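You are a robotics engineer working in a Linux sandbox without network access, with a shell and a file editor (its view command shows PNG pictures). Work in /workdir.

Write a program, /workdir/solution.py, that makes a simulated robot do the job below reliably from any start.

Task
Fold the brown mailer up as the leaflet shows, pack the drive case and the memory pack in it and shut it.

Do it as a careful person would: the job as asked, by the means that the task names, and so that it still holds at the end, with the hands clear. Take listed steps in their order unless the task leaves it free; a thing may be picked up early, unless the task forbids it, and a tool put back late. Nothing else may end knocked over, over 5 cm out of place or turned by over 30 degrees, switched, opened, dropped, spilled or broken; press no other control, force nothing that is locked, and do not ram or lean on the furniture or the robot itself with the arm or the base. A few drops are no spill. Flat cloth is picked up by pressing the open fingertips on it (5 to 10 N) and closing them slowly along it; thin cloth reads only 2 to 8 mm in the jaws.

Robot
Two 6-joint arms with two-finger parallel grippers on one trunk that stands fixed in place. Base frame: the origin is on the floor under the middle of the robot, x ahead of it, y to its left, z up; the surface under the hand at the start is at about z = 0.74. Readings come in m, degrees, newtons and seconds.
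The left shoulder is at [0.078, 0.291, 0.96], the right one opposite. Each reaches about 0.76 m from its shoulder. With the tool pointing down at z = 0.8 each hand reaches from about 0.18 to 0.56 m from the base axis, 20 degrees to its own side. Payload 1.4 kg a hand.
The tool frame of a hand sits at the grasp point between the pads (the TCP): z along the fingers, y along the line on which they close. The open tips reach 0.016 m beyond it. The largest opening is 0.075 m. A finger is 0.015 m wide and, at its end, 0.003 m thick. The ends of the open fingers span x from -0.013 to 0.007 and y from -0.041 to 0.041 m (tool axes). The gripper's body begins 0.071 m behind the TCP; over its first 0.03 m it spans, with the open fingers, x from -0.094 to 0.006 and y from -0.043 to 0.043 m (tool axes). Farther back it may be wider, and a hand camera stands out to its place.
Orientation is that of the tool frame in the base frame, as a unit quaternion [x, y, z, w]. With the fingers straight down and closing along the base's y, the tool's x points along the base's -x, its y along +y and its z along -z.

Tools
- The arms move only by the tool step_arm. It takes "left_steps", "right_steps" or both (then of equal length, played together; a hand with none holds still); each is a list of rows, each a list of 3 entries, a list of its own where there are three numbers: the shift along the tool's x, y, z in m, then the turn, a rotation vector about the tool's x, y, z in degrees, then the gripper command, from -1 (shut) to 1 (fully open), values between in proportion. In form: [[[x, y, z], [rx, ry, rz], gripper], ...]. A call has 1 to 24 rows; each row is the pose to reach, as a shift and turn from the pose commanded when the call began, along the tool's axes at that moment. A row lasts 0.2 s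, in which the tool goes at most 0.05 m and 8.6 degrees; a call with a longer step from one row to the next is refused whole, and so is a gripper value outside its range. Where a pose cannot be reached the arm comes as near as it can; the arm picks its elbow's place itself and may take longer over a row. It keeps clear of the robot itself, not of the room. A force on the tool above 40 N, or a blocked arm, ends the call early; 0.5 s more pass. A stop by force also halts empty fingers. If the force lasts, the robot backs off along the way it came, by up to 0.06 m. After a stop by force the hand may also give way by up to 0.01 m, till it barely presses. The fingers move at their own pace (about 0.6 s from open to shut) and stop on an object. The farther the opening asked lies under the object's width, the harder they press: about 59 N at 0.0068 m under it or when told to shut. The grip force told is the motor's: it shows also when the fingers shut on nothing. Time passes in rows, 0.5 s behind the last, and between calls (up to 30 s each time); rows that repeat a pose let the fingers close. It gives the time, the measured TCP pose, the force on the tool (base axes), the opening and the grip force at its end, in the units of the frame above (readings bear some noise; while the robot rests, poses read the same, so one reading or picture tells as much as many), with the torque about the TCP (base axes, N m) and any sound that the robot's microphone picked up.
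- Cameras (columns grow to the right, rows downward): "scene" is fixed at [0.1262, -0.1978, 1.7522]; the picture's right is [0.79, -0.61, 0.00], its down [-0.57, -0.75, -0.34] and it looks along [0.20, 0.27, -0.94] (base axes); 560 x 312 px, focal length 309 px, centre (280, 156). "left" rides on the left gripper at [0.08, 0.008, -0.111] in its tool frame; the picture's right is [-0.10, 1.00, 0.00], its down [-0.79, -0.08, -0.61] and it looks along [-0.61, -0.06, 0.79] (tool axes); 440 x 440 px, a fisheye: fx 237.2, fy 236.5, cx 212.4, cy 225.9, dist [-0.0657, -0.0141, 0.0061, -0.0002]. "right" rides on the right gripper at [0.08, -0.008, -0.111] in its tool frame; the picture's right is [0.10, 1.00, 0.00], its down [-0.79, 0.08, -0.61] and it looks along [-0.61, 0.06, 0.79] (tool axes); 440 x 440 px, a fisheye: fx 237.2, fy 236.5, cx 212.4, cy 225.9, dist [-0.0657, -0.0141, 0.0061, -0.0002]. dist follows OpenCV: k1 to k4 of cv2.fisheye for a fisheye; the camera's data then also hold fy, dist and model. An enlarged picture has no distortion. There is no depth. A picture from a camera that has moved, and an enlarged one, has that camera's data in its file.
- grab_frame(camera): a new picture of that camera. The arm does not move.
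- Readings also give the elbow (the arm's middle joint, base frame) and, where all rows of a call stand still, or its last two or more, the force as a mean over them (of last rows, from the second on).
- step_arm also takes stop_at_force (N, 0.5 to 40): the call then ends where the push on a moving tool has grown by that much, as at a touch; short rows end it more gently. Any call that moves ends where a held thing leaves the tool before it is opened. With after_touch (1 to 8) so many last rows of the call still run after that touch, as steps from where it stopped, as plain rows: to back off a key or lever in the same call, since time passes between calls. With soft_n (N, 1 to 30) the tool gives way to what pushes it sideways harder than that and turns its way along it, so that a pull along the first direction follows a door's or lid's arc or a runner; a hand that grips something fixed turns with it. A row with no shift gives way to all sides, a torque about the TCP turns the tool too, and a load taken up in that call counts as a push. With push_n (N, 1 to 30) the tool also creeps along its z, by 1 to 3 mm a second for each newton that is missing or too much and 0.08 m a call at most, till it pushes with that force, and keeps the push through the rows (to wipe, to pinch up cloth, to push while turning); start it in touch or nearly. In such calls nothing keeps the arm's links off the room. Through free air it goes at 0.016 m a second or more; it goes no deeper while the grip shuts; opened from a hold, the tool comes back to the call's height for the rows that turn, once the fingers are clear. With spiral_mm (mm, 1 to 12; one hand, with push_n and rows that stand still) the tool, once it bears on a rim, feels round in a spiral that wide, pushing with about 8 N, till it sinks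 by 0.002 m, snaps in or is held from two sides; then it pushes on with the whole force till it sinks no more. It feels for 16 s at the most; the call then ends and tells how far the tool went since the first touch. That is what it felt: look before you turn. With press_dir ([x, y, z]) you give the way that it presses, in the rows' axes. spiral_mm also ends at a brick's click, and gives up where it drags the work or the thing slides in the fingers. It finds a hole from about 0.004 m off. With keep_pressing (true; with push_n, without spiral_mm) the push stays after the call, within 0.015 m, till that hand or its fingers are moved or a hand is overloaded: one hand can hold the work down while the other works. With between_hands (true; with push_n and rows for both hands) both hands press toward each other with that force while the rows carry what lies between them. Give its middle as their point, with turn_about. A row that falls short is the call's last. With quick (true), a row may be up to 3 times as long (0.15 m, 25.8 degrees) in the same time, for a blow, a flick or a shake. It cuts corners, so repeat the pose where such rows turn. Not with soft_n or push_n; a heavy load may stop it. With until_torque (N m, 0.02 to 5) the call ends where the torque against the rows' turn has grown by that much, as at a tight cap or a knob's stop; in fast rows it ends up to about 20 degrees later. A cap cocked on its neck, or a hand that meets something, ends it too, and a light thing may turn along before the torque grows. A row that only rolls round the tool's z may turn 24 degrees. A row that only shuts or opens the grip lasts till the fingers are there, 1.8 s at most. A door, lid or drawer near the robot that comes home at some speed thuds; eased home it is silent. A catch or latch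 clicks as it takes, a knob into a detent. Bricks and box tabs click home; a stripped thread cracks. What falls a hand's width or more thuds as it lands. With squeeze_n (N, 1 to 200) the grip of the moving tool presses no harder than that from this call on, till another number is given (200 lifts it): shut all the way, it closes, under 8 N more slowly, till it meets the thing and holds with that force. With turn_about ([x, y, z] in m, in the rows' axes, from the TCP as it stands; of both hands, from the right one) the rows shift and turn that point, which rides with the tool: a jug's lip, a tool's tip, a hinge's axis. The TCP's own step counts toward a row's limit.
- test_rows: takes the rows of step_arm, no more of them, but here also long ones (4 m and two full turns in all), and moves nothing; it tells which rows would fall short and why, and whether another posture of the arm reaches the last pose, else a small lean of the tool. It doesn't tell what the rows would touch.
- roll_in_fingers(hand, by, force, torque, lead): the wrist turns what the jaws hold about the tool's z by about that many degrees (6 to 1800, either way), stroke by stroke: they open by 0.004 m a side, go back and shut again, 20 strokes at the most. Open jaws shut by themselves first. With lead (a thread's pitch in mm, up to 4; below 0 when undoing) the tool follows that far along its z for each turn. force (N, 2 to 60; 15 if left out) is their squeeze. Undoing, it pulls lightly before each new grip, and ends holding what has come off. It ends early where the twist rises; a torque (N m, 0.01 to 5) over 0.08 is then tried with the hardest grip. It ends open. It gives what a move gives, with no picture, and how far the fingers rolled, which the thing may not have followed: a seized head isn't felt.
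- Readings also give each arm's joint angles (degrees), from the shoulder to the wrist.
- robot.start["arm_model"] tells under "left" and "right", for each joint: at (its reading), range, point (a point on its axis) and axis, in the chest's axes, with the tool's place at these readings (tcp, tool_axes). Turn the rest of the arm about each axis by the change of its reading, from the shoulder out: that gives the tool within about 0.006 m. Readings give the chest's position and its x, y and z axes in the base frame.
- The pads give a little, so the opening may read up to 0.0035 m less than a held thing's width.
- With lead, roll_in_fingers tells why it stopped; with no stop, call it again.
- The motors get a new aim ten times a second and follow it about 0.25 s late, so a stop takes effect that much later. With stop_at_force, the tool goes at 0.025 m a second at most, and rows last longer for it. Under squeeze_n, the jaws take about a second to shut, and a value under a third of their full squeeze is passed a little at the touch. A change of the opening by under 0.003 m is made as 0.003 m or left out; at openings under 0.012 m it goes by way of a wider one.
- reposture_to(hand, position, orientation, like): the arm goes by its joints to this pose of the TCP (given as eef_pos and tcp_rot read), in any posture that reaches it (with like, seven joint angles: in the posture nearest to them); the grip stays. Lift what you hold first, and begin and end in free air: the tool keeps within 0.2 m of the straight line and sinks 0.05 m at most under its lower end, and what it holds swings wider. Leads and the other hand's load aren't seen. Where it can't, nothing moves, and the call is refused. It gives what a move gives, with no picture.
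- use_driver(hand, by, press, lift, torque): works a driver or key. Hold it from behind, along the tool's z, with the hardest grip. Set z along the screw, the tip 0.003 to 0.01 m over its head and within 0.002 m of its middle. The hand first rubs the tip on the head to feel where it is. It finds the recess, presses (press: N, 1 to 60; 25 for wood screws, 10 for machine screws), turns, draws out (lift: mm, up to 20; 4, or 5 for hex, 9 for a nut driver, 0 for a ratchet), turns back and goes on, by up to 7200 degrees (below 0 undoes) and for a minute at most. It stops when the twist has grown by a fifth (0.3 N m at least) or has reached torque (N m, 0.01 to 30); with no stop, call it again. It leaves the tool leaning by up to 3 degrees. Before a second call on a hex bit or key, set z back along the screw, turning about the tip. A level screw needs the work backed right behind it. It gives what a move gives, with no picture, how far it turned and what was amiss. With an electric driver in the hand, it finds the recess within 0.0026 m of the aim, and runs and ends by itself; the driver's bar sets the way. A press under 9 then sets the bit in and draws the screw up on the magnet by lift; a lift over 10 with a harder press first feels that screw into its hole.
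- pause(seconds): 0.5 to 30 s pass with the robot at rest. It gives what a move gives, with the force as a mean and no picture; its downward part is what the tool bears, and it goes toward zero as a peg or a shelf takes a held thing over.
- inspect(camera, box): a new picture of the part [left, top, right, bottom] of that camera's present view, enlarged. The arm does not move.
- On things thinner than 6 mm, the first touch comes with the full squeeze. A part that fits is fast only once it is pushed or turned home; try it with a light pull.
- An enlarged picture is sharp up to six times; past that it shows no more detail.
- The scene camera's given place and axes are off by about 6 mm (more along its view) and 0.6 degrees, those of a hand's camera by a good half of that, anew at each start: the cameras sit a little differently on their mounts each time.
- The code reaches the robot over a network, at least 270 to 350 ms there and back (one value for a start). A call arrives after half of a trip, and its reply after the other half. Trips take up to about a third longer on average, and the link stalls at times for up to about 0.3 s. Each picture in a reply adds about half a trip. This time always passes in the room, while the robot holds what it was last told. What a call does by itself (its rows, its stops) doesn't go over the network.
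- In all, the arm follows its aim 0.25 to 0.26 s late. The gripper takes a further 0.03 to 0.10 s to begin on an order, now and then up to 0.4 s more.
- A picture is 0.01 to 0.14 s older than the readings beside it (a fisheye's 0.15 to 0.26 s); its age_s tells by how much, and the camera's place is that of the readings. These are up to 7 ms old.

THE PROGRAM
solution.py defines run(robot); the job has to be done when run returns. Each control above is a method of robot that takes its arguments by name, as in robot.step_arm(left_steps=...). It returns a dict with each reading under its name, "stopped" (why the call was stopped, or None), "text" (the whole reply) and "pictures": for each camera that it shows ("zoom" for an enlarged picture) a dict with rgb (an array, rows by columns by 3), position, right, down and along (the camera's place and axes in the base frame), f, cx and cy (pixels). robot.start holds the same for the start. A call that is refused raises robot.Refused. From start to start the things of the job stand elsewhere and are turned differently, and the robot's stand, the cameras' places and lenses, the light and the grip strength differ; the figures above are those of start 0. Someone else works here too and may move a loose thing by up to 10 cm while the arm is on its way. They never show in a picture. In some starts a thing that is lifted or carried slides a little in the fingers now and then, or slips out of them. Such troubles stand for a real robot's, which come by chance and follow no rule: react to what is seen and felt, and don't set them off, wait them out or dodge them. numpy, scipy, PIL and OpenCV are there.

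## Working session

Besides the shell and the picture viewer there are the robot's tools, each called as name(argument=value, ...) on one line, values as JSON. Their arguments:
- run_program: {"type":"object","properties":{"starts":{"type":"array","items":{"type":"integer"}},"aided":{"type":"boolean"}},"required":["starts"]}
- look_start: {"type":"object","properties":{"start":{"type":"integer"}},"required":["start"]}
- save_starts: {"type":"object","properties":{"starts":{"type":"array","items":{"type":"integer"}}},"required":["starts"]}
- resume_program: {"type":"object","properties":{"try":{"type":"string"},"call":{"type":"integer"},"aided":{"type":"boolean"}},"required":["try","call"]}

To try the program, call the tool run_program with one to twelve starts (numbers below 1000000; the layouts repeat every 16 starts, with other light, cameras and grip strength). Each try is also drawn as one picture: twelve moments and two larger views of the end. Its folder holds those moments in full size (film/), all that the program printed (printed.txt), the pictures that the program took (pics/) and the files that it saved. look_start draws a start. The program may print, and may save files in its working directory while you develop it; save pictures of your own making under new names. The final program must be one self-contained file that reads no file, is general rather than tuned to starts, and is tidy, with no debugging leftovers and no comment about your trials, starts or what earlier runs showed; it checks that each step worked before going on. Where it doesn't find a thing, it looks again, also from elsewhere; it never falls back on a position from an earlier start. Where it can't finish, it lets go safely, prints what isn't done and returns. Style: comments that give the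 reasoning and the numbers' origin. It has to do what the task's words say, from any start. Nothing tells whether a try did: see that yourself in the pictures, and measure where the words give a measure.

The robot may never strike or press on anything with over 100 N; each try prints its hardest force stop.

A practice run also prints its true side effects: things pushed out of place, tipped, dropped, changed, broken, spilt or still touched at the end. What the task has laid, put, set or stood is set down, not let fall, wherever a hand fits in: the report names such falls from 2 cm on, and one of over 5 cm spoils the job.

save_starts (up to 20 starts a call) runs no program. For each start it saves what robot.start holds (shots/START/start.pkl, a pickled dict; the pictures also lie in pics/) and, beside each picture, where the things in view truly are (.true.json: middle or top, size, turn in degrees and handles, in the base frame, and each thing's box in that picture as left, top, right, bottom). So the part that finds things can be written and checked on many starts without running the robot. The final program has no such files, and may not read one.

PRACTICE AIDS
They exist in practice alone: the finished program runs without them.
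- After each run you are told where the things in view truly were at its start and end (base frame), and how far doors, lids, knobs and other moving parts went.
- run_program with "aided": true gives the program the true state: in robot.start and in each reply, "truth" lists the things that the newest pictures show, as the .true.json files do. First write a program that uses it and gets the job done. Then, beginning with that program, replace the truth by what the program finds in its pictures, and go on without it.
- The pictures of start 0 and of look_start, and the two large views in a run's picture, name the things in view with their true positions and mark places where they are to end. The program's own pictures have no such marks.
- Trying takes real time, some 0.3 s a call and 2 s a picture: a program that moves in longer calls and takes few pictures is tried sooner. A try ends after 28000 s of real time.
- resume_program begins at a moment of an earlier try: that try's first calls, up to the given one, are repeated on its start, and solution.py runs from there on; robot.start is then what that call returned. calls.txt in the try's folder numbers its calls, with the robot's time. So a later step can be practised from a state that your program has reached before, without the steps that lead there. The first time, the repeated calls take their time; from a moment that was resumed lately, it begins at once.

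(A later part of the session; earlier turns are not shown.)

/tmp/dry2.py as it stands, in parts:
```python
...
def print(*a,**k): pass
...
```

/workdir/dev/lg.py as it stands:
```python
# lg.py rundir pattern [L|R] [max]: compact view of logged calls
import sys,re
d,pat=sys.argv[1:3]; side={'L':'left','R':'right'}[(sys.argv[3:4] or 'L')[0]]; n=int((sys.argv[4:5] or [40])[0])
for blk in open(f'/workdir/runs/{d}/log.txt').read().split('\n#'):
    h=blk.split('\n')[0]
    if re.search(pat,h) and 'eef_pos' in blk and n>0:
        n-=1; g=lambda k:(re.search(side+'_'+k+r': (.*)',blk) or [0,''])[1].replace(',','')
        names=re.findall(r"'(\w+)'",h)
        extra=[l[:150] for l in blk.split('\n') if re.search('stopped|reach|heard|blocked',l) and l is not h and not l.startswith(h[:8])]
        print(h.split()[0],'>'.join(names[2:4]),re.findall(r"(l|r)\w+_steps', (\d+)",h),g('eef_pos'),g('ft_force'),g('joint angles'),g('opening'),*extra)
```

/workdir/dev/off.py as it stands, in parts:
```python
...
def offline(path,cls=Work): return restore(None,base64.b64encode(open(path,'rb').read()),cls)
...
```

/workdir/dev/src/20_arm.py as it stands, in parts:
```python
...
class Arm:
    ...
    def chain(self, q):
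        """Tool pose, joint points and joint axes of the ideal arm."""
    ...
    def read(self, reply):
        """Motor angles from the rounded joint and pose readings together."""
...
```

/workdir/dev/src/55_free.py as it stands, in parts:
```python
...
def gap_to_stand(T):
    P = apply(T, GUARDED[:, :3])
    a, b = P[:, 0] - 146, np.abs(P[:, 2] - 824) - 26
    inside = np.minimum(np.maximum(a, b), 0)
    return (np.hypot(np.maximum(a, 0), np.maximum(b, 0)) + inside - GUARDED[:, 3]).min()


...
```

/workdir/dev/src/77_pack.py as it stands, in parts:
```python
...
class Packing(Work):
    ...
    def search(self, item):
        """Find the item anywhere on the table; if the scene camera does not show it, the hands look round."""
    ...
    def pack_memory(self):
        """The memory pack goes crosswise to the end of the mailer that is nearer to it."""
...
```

```bash
cd /workdir && cat dev/src/55_free.py; python3 dev/lg.py 093_start111 "^40[5-9]|^41[0-2]|^44[2-9]|^45[0-2]" R 30
```

```text
# ------------------------------------------------------------------ free air

# The hand's shape in the tool frame, from its stated sizes and its own camera's pictures.
# A finger is a blade: straight on the camera's side, sloping to the motor on the other.
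FINGER = np.array([(x, y, z) for z in (16, 8, 0, -10, -20, -30, -40, -50, -60, -70)
                   for x, in grid((np.interp(z, (-50, -28, 16), (-94, -48, -5)), 6.5), step=14)
                   for y in (0, np.interp(z, (-62, -45, -16, 16), (30, 21, 8.7, 2.4)))])
HOUSING = [grid((-94, 6), (-48, 48), (-105, -71), step=20),         # the fingers' runners
           grid((-78, -10), (-34, 34), (-160, -105), step=24),      # the motor
           grid((-10, 70), (-8, 8), (-135, -118), step=20),         # the camera's stalk
           grid((70, 100), (-24, 24), (-138, -102), step=18)]       # the camera
# Spheres (middle, radius) that the robot keeps clear of its own stand, as test_rows tells.
GUARDED = np.array([(86, 7, -121, 33), (30, 0, -128, 30), (-34, 0, -60, 85), (-35, 0, -155, 57),
                    (0, -32, 0, 35), (0, 32, 0, 35)], float)


def hand_parts(opening):
    finger = FINGER + opening / 2 * Y
    return [finger, finger * (1, -1, 1), *HOUSING]


def hand_points(T, opening):
    return apply(T, np.concatenate(hand_parts(opening)))


def forearm_points(arm, q, first=2):
    """Points along the middle of the forearm and the wrist, which are 38 mm thick about it."""
    T, joints, _ = arm.chain(q + arm.bend(q, arm.way, arm.error))
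    line = apply(arm.foot(arm.error), [*joints[first:5], apply(T, (-44, 0, -150))])
    return along_edges([line], 25)[0]


def hide_arm(view, arm, T):
    """Mark the part of the picture that the arm, with its hand at T, covers."""
    mask, eye = np.zeros(view.open.shape, np.uint8), view.camera[:3, 3]
    for part in hand_parts(arm.opening):
        P = apply(T, part)
        if np.linalg.norm(P - eye, axis=1).min() > 30 and ((P - eye) @ view.camera[:3, 2]).min() > 0:
            cv2.fillConvexPoly(mask, cv2.convexHull(np.int32(view.project(P))), 1)
    P = forearm_points(arm, arm.q, 1)
    for uv, away in zip(view.project(P), P - eye):
        if away @ view.camera[:3, 2] > 50:
            cv2.circle(mask, tuple(map(int, uv)), int(view.lens["f"] * 50 / np.linalg.norm(away)), 1, -1)
    view.open &= cv2.dilate(mask, np.ones((9, 9))) == 0


def gap_to_stand(T):
    P = apply(T, GUARDED[:, :3])
    a, b = P[:, 0] - 146, np.abs(P[:, 2] - 824) - 26
    inside = np.minimum(np.maximum(a, b), 0)
    return (np.hypot(np.maximum(a, 0), np.maximum(b, 0)) + inside - GUARDED[:, 3]).min()


def free_way(rig, arm, T, things, held=np.empty((0, 3)), wanted=22.0):
    """Poses that take the arm to T, `wanted` mm clear of the points `things` and of the robot.

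    Near an end that is itself closer, the way only must not get any closer than that.
    """
    other = rig.arms[arm is rig.left]
    opening = max(arm.opening, 37.5 * (arm.grip + 1))
    solids = ((cKDTree(things), 0), (cKDTree(hand_points(other.goal, other.opening)), 12),
              (cKDTree(forearm_points(other, other.aim)), 45))

    def gaps(P, q):
        hand, links = np.r_[hand_points(P, opening), apply(P, held)], forearm_points(arm, q)
        near = [min(tree.query(hand, distance_upper_bound=110)[0].min(),
                    tree.query(links, distance_upper_bound=150)[0].min() - 38) - radius
                for tree, radius in solids]
        return np.array([*near, gap_to_stand(P), hand[:, 2].min() - TABLE])

    ends = gaps(arm.goal, arm.aim), gaps(T, arm.angles_for(T, arm.aim)[0])
    needed, best = np.minimum(*ends) - 4, (-np.inf, None)
    detours = [np.array([back, out * arm.side, up]) for up in (0, 45, 90, 150, 220)
               for out in (0, 70, 150) for back in (0, -70)]
    for detour in sorted(detours, key=np.linalg.norm):
        level = max(arm.goal[2, 3], T[2, 3])
        stops = [shifted(P, detour + (level - P[2, 3]) * Z) for P in (arm.goal, T)]
        stops = [T] if not detour.any() else stops + [T]
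        way, start, q = [], arm.goal, arm.aim
        for stop in stops:
            leg, q = swing(arm, start, q, stop)
            way, start = way + leg, stop
        worst = -np.inf if any(miss > 4.5 for *_, miss in way) else np.inf
        tips = np.array([P[:3, 3] for P, *_ in way])
        from_ends = np.linalg.norm(tips[:, None] - [arm.goal[:3, 3], T[:3, 3]], axis=2).min(1)
        for (P, q, _), mm in zip(way, from_ends):
            if worst < best[0]:
                break
            worst = min(worst, (gaps(P, q) - np.minimum(needed + 0.1 * mm, wanted)).min())
        if best[1] is None or worst > best[0] + 1.5 or worst >= 0:
            best = worst, way
        if worst >= 0:
            break
    print("      way", arm.name, len(best[1]), round(best[0], 1), detour) if best[0] < 0 else None  # dbg
    require(best[0] > -8, f"the {arm.name} hand has no free way")
    return [P for P, *_ in best[1]]


def swing(arm, A, q, B, speed=24):
    """The way from pose A, at angles q, to pose B: the tips go straight, the joints turn evenly.

    Returns (pose, angles, miss) for each row, and the angles at B.
    """
    goal = arm.angles_for(B, q)[0]
    ends = [apply(P, TIP * Z) for P in (A, B)]

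    def at(f):
        R = B[:3, :3] if f == 1 else arm.true_pose(q + (goal - q) * f)[:3, :3]
        return pose(ends[0] + (ends[1] - ends[0]) * f - TIP * R[:, 2], R)

    coarse = [at(f) for f in np.linspace(0, 1, 5)]
    n = 4 * max(max(mm / speed, deg / 7.5) for mm, deg in map(apart, coarse, coarse[1:]))
    rows = []
    for f in steps(0, 1, 1 / max(n, 1)):
        rows.append((at(f), *arm.angles_for(at(f), q + (goal - q) * f)))
    return rows, goal


406 go>pick [('r', '17')] [0.2839 -0.3534 0.814] [0.7 0.4 1.1] [-4.7 -8.6 0.0 156.3 8.0 110.8 35.9] 0.075
408 pick>put [('r', '7')] [0.282 -0.3537 0.8043] [0.0 -0.2 0.5] [-4.7 -6.0 0.0 157.1 5.5 111.1 36.0] 0.075 right hand out of reach, approached as far as the arm can: row 1 (row 1: the arm would meet the robot's body; short by 0.004 m and 0.0 degrees)
409 back_off>back_off [('l', '5')] [0.2824 -0.3537 0.8041] [1.3 -0.1 0.6] [-4.7 -6.0 0.0 157.2 5.2 111.1 36.0] 0.075
410 back_off>back_off [('l', '5')] [0.2824 -0.3537 0.8041] [0.7 0.2 0.6] [-4.7 -6.0 0.0 157.2 5.2 111.1 36.0] 0.075
411 back_off>back_off [('r', '5')] [0.2824 -0.3537 0.8041] [0.6 0.3 0.6] [-4.7 -6.0 0.0 157.2 5.2 111.1 36.0] 0.075 right hand out of reach, approached as far as the arm can: row 1 (row 1: the arm would meet the robot's body; short by 0.006 m and 1.0 degrees)
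412 back_off>back_off [('r', '5')] [0.2636 -0.3359 0.8465] [-1.6 -2.1 -1.5] [1.0 -20.2 0.0 154.4 24.4 113.4 41.9] 0.075
442 pick>shift [('r', '1')] [0.2832 -0.3541 0.758] [-14.6 1.1 30.7] [-4.9 8.8 0.0 160.7 -13.1 110.9 36.4] 0.0741
443 pick>shift [('r', '5')] [0.2868 -0.3532 0.7596] [-0.5 -0.5 1.7] [-4.9 8.5 0.0 160.6 -13.5 110.5 36.4] 0.0585
444 pick>shift [('r', '5')] [0.2873 -0.354 0.7595] [-1.7 0.4 4.8] [-4.9 8.8 0.0 160.3 -13.3 110.7 36.4] 0.043
445 pick>shift [('r', '5')] [0.2873 -0.354 0.7595] [-1.6 -1.4 3.4] [-4.9 8.8 0.0 160.3 -13.3 110.7 36.4] 0.043
446 pick>shift [('r', '2')] [0.2868 -0.3532 0.7772] [0.8 -0.9 -2.0] [-5.0 2.6 0.0 159.1 -5.7 110.3 36.4] 0.043
447 lay_on_table>back_off [('r', '1')] [0.2837 -0.3518 0.7718] [0.7 -0.3 1.1] [-4.9 3.8 0.0 159.9 -7.3 110.1 36.4] 0.043
448 set_down>lay_on_table [('r', '5')] [0.2822 -0.3523 0.7591] [-3.7 1.0 8.5] [-5.1 8.0 0.0 161.0 -12.5 110.0 36.4] 0.0432 right hand out of reach, approached as far as the arm can: row 4 (row 4: the arm would meet the robot's body; short by 0.006 m and 1.0 degrees)
449 back_off>back_off [('l', '5')] [0.2822 -0.3524 0.7591] [-1.7 1.8 8.0] [-5.1 8.0 0.0 161.0 -12.5 110.0 36.4] 0.043
450 back_off>back_off [('l', '5')] [0.2822 -0.3524 0.7591] [-1.8 0.0 8.6] [-5.1 8.0 0.0 161.0 -12.5 110.0 36.4] 0.043
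451 back_off>back_off [('r', '5')] [0.2825 -0.3521 0.7592] [-2.3 -0.8 8.3] [-4.9 8.0 0.0 161.0 -12.7 110.2 36.5] 0.0371 right hand out of reach, approached as far as the arm can: row 1 (row 1: the arm would meet the robot's body; short by 0.006 m and 1.0 degrees) heard: crack
452 back_off>back_off [('r', '5')] [0.2884 -0.3482 0.76] [-1.2 2.7 6.9] [-4.5 8.2 0.0 160.8 -13.6 109.4 37.2] 0.0588 right hand out of reach, approached as far as the arm can: row 1 (row 1: the arm would meet the robot's body; short by 0.012 m and 0.0 degrees)
```

```bash
cd /workdir && ls dev; grep -rh "meet the robot's body" runs/*/log.txt | wc -l; grep -l "meet the robot's body" runs/*/log.txt; ls runs | tail -30
```

```text
a1.py
a2.py
a3.py
bodyB.pkl
build.sh
cal.pkl
cal1.py
cal2.py
cal3.py
cal4.py
cal5.py
clear.py
col.py
col2.py
devutil.py
dry.py
e1.py
e10.py
e11.py
e12.py
e13.py
e14.py
e15.py
e16.py
e17.py
e18.py
e19.py
e2.py
e20.py
e21.py
e22.py
e23.py
e24.py
e25.py
e26.py
e27.py
e28.py
e29.py
e3.py
e30.py
e31.py
e32.py
e33.py
e34.py
e35.py
e36.py
e37.py
e38.py
e39.py
e4.py
e40.py
e5.py
e6.py
e7.py
e8.py
e9.py
edges.py
edges2.py
fit0.py
ft.py
fv.py
geo.py
it0.py
last.sh
lg.py
lib0.py
mont.py
off.py
outl.py
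p1.py
p10.py
p11.py
p12.py
p13.py
p14.py
p15.py
p2.py
p3.py
p4.py
p5.py
p6.py
p7.py
p8.py
p9.py
pr.sh
rect1.py
rect2.py
src
src_083
src_086
src_old
sub.py
sv1.py
sv2.py
sv3.py
sv4.py
sv5.py
sv6.py
sv7.py
tip0.py
tip1.py
tr.py
v.py
x0.py
x1.py
x2.py
x3.py
x4.py
18
runs/085_start111/log.txt
runs/089_start110/log.txt
runs/093_start111/log.txt
085_start108
085_start109
085_start111
085_start114
086_start103
086_start105
086_start108
086_start110
086_start111
086_start114
087_start111
088_start111
089_start103
089_start110
089_start112
089_start113
089_start114
089_start115
089_start117
089_start127
090_start111
091_start111
092_start111
093_start103
093_start108
093_start110
093_start111
093_start114
093_start117
094_start110
```

```bash
cd /workdir && cat dev/off.py; cat dev/dry.py; cat dev/sub.py; grep -h "meet the robot's body" runs/089_start110/log.txt | head -3
```

```text
# offline access to the sources
import glob,pickle
exec(''.join(open(f).read() for f in sorted(glob.glob('/workdir/dev/src/[1-8]*.py')))+open('/workdir/dev/devutil.py').read())
import os,functools
from builtins import print
def offline(path,cls=Work): return restore(None,base64.b64encode(open(path,'rb').read()),cls)
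@functools.cache
def table_of(start): return offline(sorted(glob.glob(f'/workdir/runs/*_start{start}/Walls.pkl'))[-1]).table
# kinematic dry run of the whole job on a saved layout
import sys,json,time
exec(open('/workdir/dev/off.py').read())
import builtins
def dry(s,parts=(0,1,2,3)):
    st=pickle.load(open(f'/workdir/shots/{s}/start.pkl','rb')); st.setdefault('text','')
    T={}
    for f in glob.glob(f'/workdir/shots/{s}/pics/*.true.json'):
        d=json.load(open(f)); T.update({t['name']:t for t in (d['things'] if isinstance(d,dict) else d)})
    tp=lambda n,o=0:np.r_[np.array(T[n]['centre'][:2])*1000,T[n]['yaw']+o]
    class Rb:
        start=st
        def pause(**k): return None
    rig=Rig(Rb); rig.take=lambda r:None; rig.reply={}
    for a in rig.arms: a.goal=a.true_pose()
    box=Mailer(tp('brown mailer',90))
    ex,ey,eyaw,lx=LAY[s]; F=on_table(ex,ey,eyaw); p=Plan()
    table=Table.__new__(Table); table.plan=p; table.top=p.cover([rectangle(0,700,-460,460)],F); table.inside=p.distance(~table.top)
    table.leaflet=p.distance(p.cover([rectangle(lx,lx+180,-230,210)],F)); table.points=np.concatenate([apply(F,[(lx+155*f,y,255*f) for y in range(-230,211,12)]) for f in np.linspace(0,1,22)])
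    job=Job(rig); job.box,job.table=box,table; items=job.items
    if os.environ.get('CAL'):
        for a,b in zip(rig.arms,offline(os.environ['CAL']).rig.arms): a.error=b.error; a.goal=a.true_pose()
    for i in items: i.place=tp(i.name); i.find=(lambda i:lambda *a:((box.place if i.place is None else i.place).copy(),1))(i)
    leaf=cKDTree(table.points); worst={}
    def move(paths,**o):
        f=sys._getframe(1); name=f.f_code.co_name
        if name in ('push','go','come_down','bend','steer'): name=f.f_back.f_code.co_name+'>'+name
        for k in range(max(map(len,paths.values()))):
            for arm,path in paths.items():
                if k>=len(path): continue
                pt=path[k]; Tt,load,arm.grip=(*pt,arm.grip)[:3] if isinstance(pt,tuple) else (pt,NO_LOAD,arm.grip)
                q,miss=arm.command_for(Tt,load); arm.q=arm.aim.copy(); arm.sent=q; arm.opening=37.5*(arm.grip+1); arm.force=np.zeros(3); arm.torque=np.zeros(3)
                H=hand_points(Tt,arm.opening); oth=rig.arms[arm is rig.left]
                mg=np.minimum(arm.aim-arm.low,arm.high-arm.aim)/DEG; m=dict(**{f'J{mg.argmin()+1}':mg.min()-float(os.environ.get('MARGIN',0))},miss=-miss+1,leaf=min(leaf.query(H)[0].min(),leaf.query(forearm_points(arm,arm.aim))[0].min()-38)-12,stand=gap_to_stand(arm.chain(q)[0])-2,hand=cKDTree(hand_points(oth.goal,oth.opening)).query(H)[0].min()-20)
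                if name not in ('pick','set_down','shift','lay_on_table','put','run','through'): m['item']=cKDTree(np.concatenate([[(0,0,0)]]+[i.points() for i in items if i.place is not None])).query(H)[0].min()-10
                if 'press_ridge' in name or 'take_side' in name: m['lid']=cKDTree(box.points()[box.points()[:,2]>TABLE+68]).query(H)[0].min()-12
                for kk,v in m.items():
                    if v<0: key=f'{name}/{arm.name[0]}/{kk}'; worst[key]=min(worst.get(key,0),round(v))
    rig.move=move; Sides.clamp_side=lambda s,side:move({s.arm[side]:[s.side_hand(side,95,17,g,0) for g in (32,9)]}); ct=Sides.click_tabs; job.click_tabs=lambda side:(ct(job,side),setattr(rig,'clicks',rig.clicks+1)); rig.settle=lambda *a,**k:None; rig.look=lambda a:None
    park(rig,*rig.arms)
    fp=job.flat_place(); P0=[i.place.copy() for i in items]
    job.make_room()
    moved=[f'{i.name[:3]}->{i.place.round()}' for i,q in zip(items,P0) if np.abs(i.place-q).max()>1]
    for _,f,*a in job.agenda()[1:]:
        f(*a)
        if f.__name__=='press_home': box.place=box.place+eval(os.environ.get('SHIFT','0'))
    builtins.print(s,fp[0],*moved,worst)
LAY={0:(215,80,4,455),1:(250,-60,8,465),2:(272,-20,1,470),3:(222,-45,2,445),4:(278,0,7,465),5:(335,-60,-3,430),6:(240,-135,-2,465),7:(182,0,0,455),8:(352,-45,-1,465),9:(160,-110,-6,465),10:(170,25,0,460),11:(230,0,2,470),12:(305,-45,-1,470),13:(175,50,0,465),14:(150,20,2,470),15:(155,-80,-6,465)}
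def require(c,m):
    if not c and ('room' in m or 'gets at' in m or 'free way' in m): builtins.print('REQ',m,[sys._getframe(k).f_code.co_name for k in (2,3,4)])
def print(*a,**k): pass
dump_item=note=keep=in_box=item_error=print
def look(self,e=None):
    self.track(); self.box.fold.update(e or {})
Work.look=look; Packing.holds=Packing.search=lambda *a:None
if __name__=='__main__':
    for s in sys.argv[1:]: dry(int(s))
def sub(f,a,b,n=1):
    f=f if '/' in f else __import__('glob').glob(f'/workdir/dev/src/{f}*')[0]
    s=open(f).read(); assert s.count(a)>=1,(f,a); open(f,'w').write(s.replace(a,b) if n==0 else s.replace(a,b,n))
def cut(f,a,b,new):
    """replace from the text a up to (not including) the text b (None: the end)"""
    f=f if '/' in f else __import__('glob').glob(f'/workdir/dev/src/{f}*')[0]
    s=open(f).read(); i=s.index(a); j=len(s) if b is None else s.index(b,i+1); open(f,'w').write(s[:i]+new+s[j:])
right hand out of reach, approached as far as the arm can: row 3 (row 3: the arm would meet the robot's body; short by 0.005 m and 0.0 degrees)
```

```bash
cd /workdir && export OMP_NUM_THREADS=1 && cat > /tmp/a.py <<'E'
exec(open('/workdir/dev/off.py').read())
import re,collections
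w=offline('/workdir/runs/093_start111/pack_memory.pkl')
R=w.rig.right
print(R.points, np.degrees(R.high), np.degrees(R.low))
rows=[]
F=collections.defaultdict(list)
for f in sorted(glob.glob('/workdir/runs/0[89]*/log.txt')):
    for blk in open(f).read().split('\n#'):
        h=blk.split('\n')[0]
        if 'eef_pos' not in blk: continue
        names=re.findall(r"'(\w+)'",h)
        for arm in w.rig.arms:
            m=re.search(arm.name+r'_joint angles: (.*)',blk)
            if not m: continue
            q=np.radians(eval(m[1]))[JOINTS]
            if arm.name+'_steps' in h: rows.append((np.degrees(q[2]),f[14:-8],arm.name,names[2:4],'body' in blk,np.degrees(q).round()))
rows.sort(key=lambda r:-r[0])
seen=set()
for r in rows[:400]:
    k=(r[1],r[2],tuple(r[3]),r[4])
    if k in seen: continue
    seen.add(k); print(r)
    if len(seen)>32: break
E
python3 /tmp/a.py
```

```text
[[  60.2 -299.9  919. ]
 [  79.7 -295.5  959.9]
 [ 118.7 -286.8 1220.9]
 [ 363.5 -232.3 1193.9]
 [ 402.3 -223.7 1120. ]
 [ 363.9 -232.4 1084.6]] [173. 118. 175.  88. 178. 118.] [-148.  -88.   28.  -88.    2. -118.]
(np.float64(167.7), '089_start113', 'left', ['lean_lid', 'shut'], False, array([ 33.,  -8., 168., -54.,  74., -72.]))
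(np.float64(164.5), '089_start113', 'left', ['steer', 'lean_lid'], False, array([ 41.,  20., 164., -81.,  83., -74.]))
(np.float64(162.80000000000004), '089_start115', 'left', ['lean_lid', 'shut'], False, array([ 33.,  -3., 163., -54.,  74., -76.]))
(np.float64(161.1), '090_start111', 'right', ['pick', 'put'], False, array([ -5.,   8., 161., -13., 111.,  37.]))
(np.float64(161.1), '091_start111', 'right', ['pick', 'put'], False, array([ -5.,   8., 161., -13., 111.,  37.]))
(np.float64(161.0), '093_start111', 'right', ['set_down', 'lay_on_table'], True, array([ -5.,   8., 161., -12., 110.,  36.]))
(np.float64(161.0), '093_start111', 'right', ['back_off', 'back_off'], True, array([ -5.,   8., 161., -13., 110.,  36.]))
(np.float64(160.8), '089_start127', 'right', ['pick', 'put'], False, array([ -4.,   8., 161., -13., 111.,  37.]))
(np.float64(160.8), '093_start111', 'right', ['pick', 'shift'], False, array([ -5.,   8., 161., -13., 111.,  37.]))
(np.float64(160.70000000000002), '085_start114', 'left', ['lean_lid', 'shut'], False, array([ 40.,  -1., 161., -57.,  83., -70.]))
(np.float64(160.1), '085_start101', 'left', ['lean_lid', 'shut'], False, array([ 38.,   0., 160., -57.,  82., -71.]))
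(np.float64(160.1), '089_start115', 'left', ['steer', 'lean_lid'], False, array([ 41.,  21., 160., -80.,  83., -76.]))
(np.float64(160.0), '085_start102', 'left', ['lean_lid', 'shut'], False, array([ 39.,   1., 160., -57.,  85., -74.]))
(np.float64(159.9), '093_start111', 'right', ['lay_on_table', 'back_off'], False, array([ -5.,   4., 160.,  -7., 110.,  36.]))
(np.float64(159.6), '085_start109', 'left', ['lean_lid', 'shut'], False, array([ 37.,   1., 160., -53.,  82., -75.]))
(np.float64(159.6), '086_start105', 'left', ['lean_lid', 'shut'], False, array([ 49.,   1., 160., -55., 100., -70.]))
(np.float64(159.5), '084_start9', 'left', ['lean_lid', 'shut'], False, array([ 36.,   2., 160., -56.,  79., -76.]))
(np.float64(159.5), '093_start114', 'left', ['lean_lid', 'shut'], False, array([ 40.,   1., 160., -58.,  84., -71.]))
(np.float64(159.2), '085_start100', 'left', ['lean_lid', 'shut'], False, array([ 38.,   1., 159., -56.,  81., -70.]))
(np.float64(159.2), '085_start106', 'left', ['lean_lid', 'shut'], False, array([ 39.,   2., 159., -54.,  85., -72.]))
(np.float64(159.2), '093_start108', 'left', ['lean_lid', 'shut'], False, array([ 38.,   2., 159., -56.,  82., -76.]))
(np.float64(159.0), '083_start1', 'left', ['lean_lid', 'run'], False, array([ 37.,   1., 159., -54.,  79., -70.]))
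(np.float64(158.9), '083_start9', 'left', ['lean_lid', 'run'], False, array([ 37.,   3., 159., -57.,  80., -76.]))
(np.float64(158.5), '091_start111', 'left', ['lean_lid', 'shut'], False, array([ 36.,   3., 158., -53.,  80., -76.]))
(np.float64(158.30000000000004), '085_start107', 'left', ['lean_lid', 'shut'], False, array([ 36.,   3., 158., -54.,  80., -73.]))
(np.float64(158.30000000000004), '086_start105', 'right', ['fly', 'calibrate'], False, array([ 35., -11., 158.,  -0.,  88.,  62.]))
(np.float64(158.0), '085_start108', 'left', ['lean_lid', 'shut'], False, array([ 35.,   3., 158., -56.,  78., -77.]))
(np.float64(158.0), '093_start111', 'right', ['pick', 'put'], True, array([ -5.,  -8., 158.,   6., 110.,  37.]))
(np.float64(157.8), '085_start104', 'left', ['lean_lid', 'shut'], False, array([ 38.,   3., 158., -51.,  82., -78.]))
(np.float64(157.8), '089_start117', 'left', ['lean_lid', 'shut'], False, array([ 47.,   4., 158., -58.,  96., -67.]))
(np.float64(157.5), '093_start103', 'left', ['lean_lid', 'shut'], False, array([ 37.,   3., 158., -53.,  80., -74.]))
(np.float64(157.3), '086_start103', 'right', ['pick', 'put'], False, array([ -9.,  12., 157., -20.,  79., -13.]))
(np.float64(157.2), '093_start111', 'right', ['go', 'pick'], False, array([ -5., -10., 157.,   8., 111.,  37.]))
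```

```bash
cd /workdir && export OMP_NUM_THREADS=1 && cat > /tmp/a.py <<'E'
exec(open('/workdir/dev/off.py').read())
import re,collections
rows=[]
FF=collections.defaultdict(list)
for f in sorted(glob.glob('/workdir/runs/0[89]*/log.txt')):
    pk=[p for p in glob.glob(f[:-7]+'*.pkl') if not re.search('look|item|survey',p)]
    try: w=offline(pk[0])
    except Exception as e: continue
    for blk in open(f).read().split('\n#'):
        h=blk.split('\n')[0]
        if 'eef_pos' not in blk: continue
        names=re.findall(r"'(\w+)'",h)
        for arm in w.rig.arms:
            m=re.search(arm.name+r'_joint angles: (.*)',blk)
            if not m: continue
            q=np.radians(eval(m[1]))[JOINTS]
            if arm.name+'_steps' in h: rows.append((round(float(gap_to_stand(arm.chain(q)[0])),1),f[14:-8],arm.name,names[2:4],'body' in blk))
            fo=np.linalg.norm(eval(re.search(arm.name+r'_ft_force: (.*)',blk)[1]))
            if int(f[14:17])>=85: FF[arm.name[0],'>'.join(names[2:5])].append(fo)
rows.sort(key=lambda r:r[0])
seen=set()
for r in rows:
    k=(r[2],tuple(r[3]),r[4])
    if k in seen or (r[0]>14 and not r[4]): continue
    seen.add(k); print(r)
for k,v in sorted(FF.items(),key=lambda kv:-max(kv[1]))[:28]: print(k,len(v),np.percentile(v,[50,90,100]).round())
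E
python3 /tmp/a.py
```

```text
(1.8, '089_start110', 'right', ['back_off', 'back_off'], True)
(8.3, '086_start103', 'right', ['pick', 'put'], False)
(10.2, '086_start103', 'right', ['set_down', 'lay_on_table'], False)
(10.4, '086_start103', 'right', ['lay_on_table', 'back_off'], False)
(11.4, '089_start110', 'right', ['back_off', 'back_off'], False)
(12.3, '085_start111', 'right', ['come_down', 'hold_floor'], True)
(13.5, '083_start14', 'right', ['put', 'pack_memory'], False)
(14.2, '093_start111', 'right', ['set_down', 'lay_on_table'], True)
(15.9, '093_start111', 'right', ['pick', 'put'], True)
('r', 'pick>put>pack_memory') 222 [ 4. 18. 36.]
('r', 'pick>shift>put') 24 [ 2. 18. 34.]
('l', 'crease_front>crease>succeeds') 90 [21. 25. 32.]
('r', 'pick>put>run_really') 8 [ 8. 29. 31.]
('r', 'back_off>back_off>succeeds') 390 [ 2. 16. 31.]
('r', 'pinch_side>crease>succeeds') 32 [21. 23. 29.]
('r', 'come_down>hold_floor>crease') 35 [21. 22. 28.]
('l', 'come_down>hold_floor>crease_front') 30 [23. 26. 28.]
('r', 'press_ridge>succeeds>do') 32 [15. 25. 28.]
('r', 'rise>overfold_front>stand_front') 28 [26. 27. 28.]
('l', 'force_on>overfold_back>stand_back') 201 [24. 26. 28.]
('r', 'overfold_front>stand_front>succeeds') 84 [25. 27. 28.]
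('l', 'overfold_back>stand_back>succeeds') 140 [25. 26. 27.]
('r', 'force_on>overfold_front>stand_front') 293 [25. 26. 27.]
('l', 'come_down>hold_floor>stand_back') 56 [11. 25. 27.]
('r', 'come_down>hold_floor>stand_front') 28 [24. 26. 27.]
('r', 'open_side>crease>succeeds') 58 [21. 23. 25.]
('r', 'come_down>open_side>crease') 29 [20. 22. 24.]
('r', 'press_ridge>press_home>succeeds') 56 [ 2.  9. 24.]
('r', 'rise>press_ridges>succeeds') 8 [ 6. 21. 23.]
('l', 'press_ridge>press_home>succeeds') 56 [12. 16. 23.]
('l', 'click_tabs>close_side>succeeds') 413 [15. 19. 22.]
('r', 'hold_ridge>press_ridges>succeeds') 53 [ 2.  8. 22.]
('r', 'click_tabs>close_side>succeeds') 413 [16. 19. 22.]
('l', 'press_ridge>succeeds>do') 32 [11. 14. 21.]
('r', 'steer>lean_lid>shut') 90 [18. 19. 21.]
('l', 'crease_back>crease>succeeds') 90 [18. 19. 21.]
('r', 'steer>tuck_flap>shut') 168 [18. 19. 21.]
```

```bash
cd /workdir && python3 dev/lg.py 093_start110 "crease_front" L 8;  python3 dev/lg.py 093_start110 "crease_front" R 3; python3 dev/lg.py 093_start111 "crease_front" L 8; python3 dev/lg.py 093_start108 "crease_front" L 4; cat runs/094_start110/printed.txt | head -30; sed -n 1,45p runs/093_start110/out.txt
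```

```text
101 come_down>hold_floor [('l', '24')] [0.3018 0.1073 0.7515] [-1.6 1.4 24.1] [33.2 22.6 0.0 139.6 3.9 65.6 -84.4] 0.0
102 crease_front>crease [('r', '18')] [0.302 0.1077 0.752] [-3.8 3.4 28.0] [33.2 22.5 0.0 139.6 4.1 65.8 -84.3] 0.0
104 crease_front>crease [('r', '12')] [0.3078 0.1014 0.7577] [0.2 -0.1 2.6] [33.2 21.7 0.0 139.5 2.8 65.0 -84.4] 0.0
105 crease_front>crease [('l', '15')] [0.3539 0.0711 0.8721] [-1.2 -0.3 -1.6] [31.5 5.8 0.0 131.0 14.6 61.2 -85.0] 0.0
101 come_down>hold_floor [('l', '24')] [0.4855 -0.1847 0.7958] [-0.2 -1.0 0.2] [-5.0 58.3 0.0 130.1 -82.2 42.2 77.5] 0.0
102 crease_front>crease [('r', '18')] [0.3077 -0.0615 1.0341] [0.5 -2.0 -2.3] [20.7 -22.2 0.0 146.7 -10.9 52.3 75.6] 0.0
104 crease_front>crease [('r', '12')] [0.49 -0.1946 0.7912] [-0.5 -0.1 3.0] [-6.8 58.0 0.0 127.7 -76.7 39.5 75.1] 0.0
113 come_down>hold_floor [('l', '24')] [0.3011 0.111 0.7521] [-1.7 0.9 24.5] [34.3 21.9 0.0 139.9 4.4 68.4 -84.0] 0.0
114 crease_front>crease [('r', '18')] [0.3014 0.1115 0.7526] [-1.7 3.1 26.5] [34.3 21.7 0.0 140.0 4.4 68.6 -84.0] 0.0
116 crease_front>crease [('r', '12')] [0.3076 0.105 0.7584] [0.0 -0.8 2.7] [34.3 21.0 0.0 139.7 3.5 68.0 -84.0] 0.0
117 crease_front>crease [('l', '15')] [0.3519 0.0693 0.8733] [1.3 0.0 -0.5] [33.9 5.0 0.0 131.0 15.0 65.6 -84.9] 0.0
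199 come_down>hold_floor [('l', '24')] [0.2918 0.1136 0.7518] [-0.8 1.1 24.2] [34.9 20.6 0.0 142.4 2.9 68.5 -84.0] 0.0
200 crease_front>crease [('r', '18')] [0.2917 0.1136 0.7524] [-3.4 2.8 28.8] [34.9 20.4 0.0 142.4 3.1 68.5 -84.0] 0.0
202 crease_front>crease [('r', '12')] [0.2925 0.1129 0.7518] [-2.7 0.7 24.2] [34.9 20.6 0.0 142.4 2.7 68.5 -84.0] 0.0
203 crease_front>crease [('l', '15')] [0.3121 0.1025 0.8228] [0.0 1.1 -1.9] [34.5 9.4 0.0 133.9 20.8 68.5 -83.9] 0.0
119 come_down>hold_floor [('l', '24')] [0.3313 0.0822 0.7582] [0.4 -0.8 18.5] [38.6 24.1 0.0 136.9 -6.2 77.0 -58.6] 0.0
120 crease_front>crease [('r', '18')] [0.3317 0.0822 0.7581] [0.5 -0.6 19.6] [38.8 24.1 0.0 136.9 -6.3 77.3 -58.6] 0.0
122 crease_front>crease [('r', '12')] [0.3318 0.0822 0.7581] [0.2 -0.6 18.9] [38.8 24.1 0.0 136.9 -6.4 77.3 -58.6] 0.0
123 crease_front>crease [('l', '15')] [0.3548 0.0742 0.8259] [1.6 -1.0 -1.1] [36.7 14.9 0.0 128.3 10.6 75.5 -60.0] 0.0
l 271 l 209 l 266 l 272 l 270 l 183 l 266 r 210 r 261 r 280 r 277 r 287 r 167 r 230 calibration [339.4 -59.4 -46.2] [0.6 0.7 0.9 0.8 0.8 1. ] 3.6
confirm [-0.3 -0.2  0.1] 306
scene 311 [  7.4   7.2 -10.8  -0.1   0.1   0. ]
confirm [-0.5 -0.3 -0.1] 331
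scene 259 [  9.2   6.1 -10.1  -0.1   0.2  -0. ]
G [-1.  -0.6  0. ]
--- make_room t=76 call 42
search memory pack [326.1 350.4  44.5] 0.47
search memory pack [ 371.2 -337.4  -89.2] 0.47
search memory pack [ 354.4 -349.9   65. ] 0.83
search drive case [330.1 359.9  43.5] 0.79
shift memory pack [ 354.4 -349.9   65. ] [ 344. -380.   10.]
over memory pack [ 405.9 -354.5   63.7] 0.74 [ 0.7 -0.8 -0.4]
over memory pack [ 405.3 -353.4   64. ] 0.75 [ 0.1  0.2 -0. ]
   memory pack 42.9 [ 257.8 -153.8    3.6] [-0. -0.  3.] 
   down [ 235.  -217.8    3.6] [-2. -1. 10.] 
--- crease t=114 call 65
L1 Job.slide+6 [334.9  -8.3 -37. ] err [-2.1 -0.2 -0.1]  q 0.91 | 
L2 Job.slide+6 [337.4  -2.6 -34.7] err [-2.1 -0.4  0.2]  q 0.93 | 
L3 Job.crease+9 [339.7  -1.1 -34.7] err [0.1 1.2 0.1]  q 0.92 | 
   top [  2.3 203.   42.8] [2. 6. 2.] topL=17 innerL=26
L4 Job.crease+14 [338.7  -1.1 -34.7] err [-0.7  1.2  0.1] innerL:11(+2) q 0.89 | topL=4 innerL=9
L5 Job.crease+20 [337.6  -1.5 -32.1] err [ 1.3 -2.8 -0.1] floor:10(+1) innerL:6(-4) q 0.83 | back=2
   80 [ 11.2 -49.3 278.3] [ 0. -0.  1.] front=65 back=10 lid=6
L6 Job.crease+24 [333.   -4.2 -35. ] err [-1.6 -3.  -0.1] floor:12(+3) front:23(-3) q 0.71 | front=27 back=3 lid=1
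   65 [157.6 -56.9 152.4] [ 3. -0. -1.] back=24 lid=12
L7 Job.crease+30 [326.7   1.6 -37.8] err [-0.5 -1.7 -0.1] front:33(+6) back:1(-7) q 0.7 | back=8 lid=-0
Trouble in creasing the front and back wall: the back crease did not give.
  TROUBLE at ['crease'] call 118
L8 Job.review+2 [328.2   1.7 -38. ] err [ 1.2 -1.7 -0.3] front:35 back:0(-7) innerL:10(+1) q 0.69 | 
L9 Job.slide+6 [329.7   0.3 -37.4] err [ 1.5 -2.1 -0.4]  q 0.67 | 
L10 Job.slide+6 [329.9   0.8 -37.2] err [ 0.9 -1.3 -0.3]  q 0.63 | 
L11 Job.slide+6 [331.2   0.1 -37. ] err [ 1.8 -2.1 -0.2]  q 0.67 | 
L12 Job.slide+6 [331.3  -0.  -36.9] err [ 1.6 -2.  -0.3]  q 0.67 | 
L13 Job.slide+6 [332.   -0.2 -36.7] err [ 1.8 -1.7 -0.4]  q 0.67 | 
L14 Job.slide+6 [332.4  -0.1 -36.6] err [ 1.8 -1.8 -0.5]  q 0.67 | 
L15 Job.slide+6 [332.6   0.  -36.5] err [ 1.6 -1.7 -0.5]  q 0.68 | 
L16 Job.slide+6 [332.5   0.3 -36.5] err [ 1.5 -1.7 -0.4]  q 0.69 | 
L17 Job.slide+6 [333.1   0.1 -36.4] err [ 1.5 -1.9 -0.5]  q 0.69 | 
L18 Job.slide+6 [333.3  -0.2 -36.2] err [ 1.7 -1.9 -0.4]  q 0.69 | 
L19 Job.slide+6 [333.6   0.4 -36.1] err [ 1.3 -1.4 -0.2]  q 0.7 | 
L20 Job.slide+6 [334.7  -0.5 -35.8] err [ 1.8 -1.8 -0.5]  q 0.68 | 
Trouble in creasing the front and back wall: the mailer could not be slid into place.
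  TROUBLE at ['crease'] call 199
L21 Job.review+2 [333.8  -1.4 -35.7] err [ 0.9 -2.8 -0.5] front:35 back:0(-8) innerL:9(+0) q 0.71 | 
```

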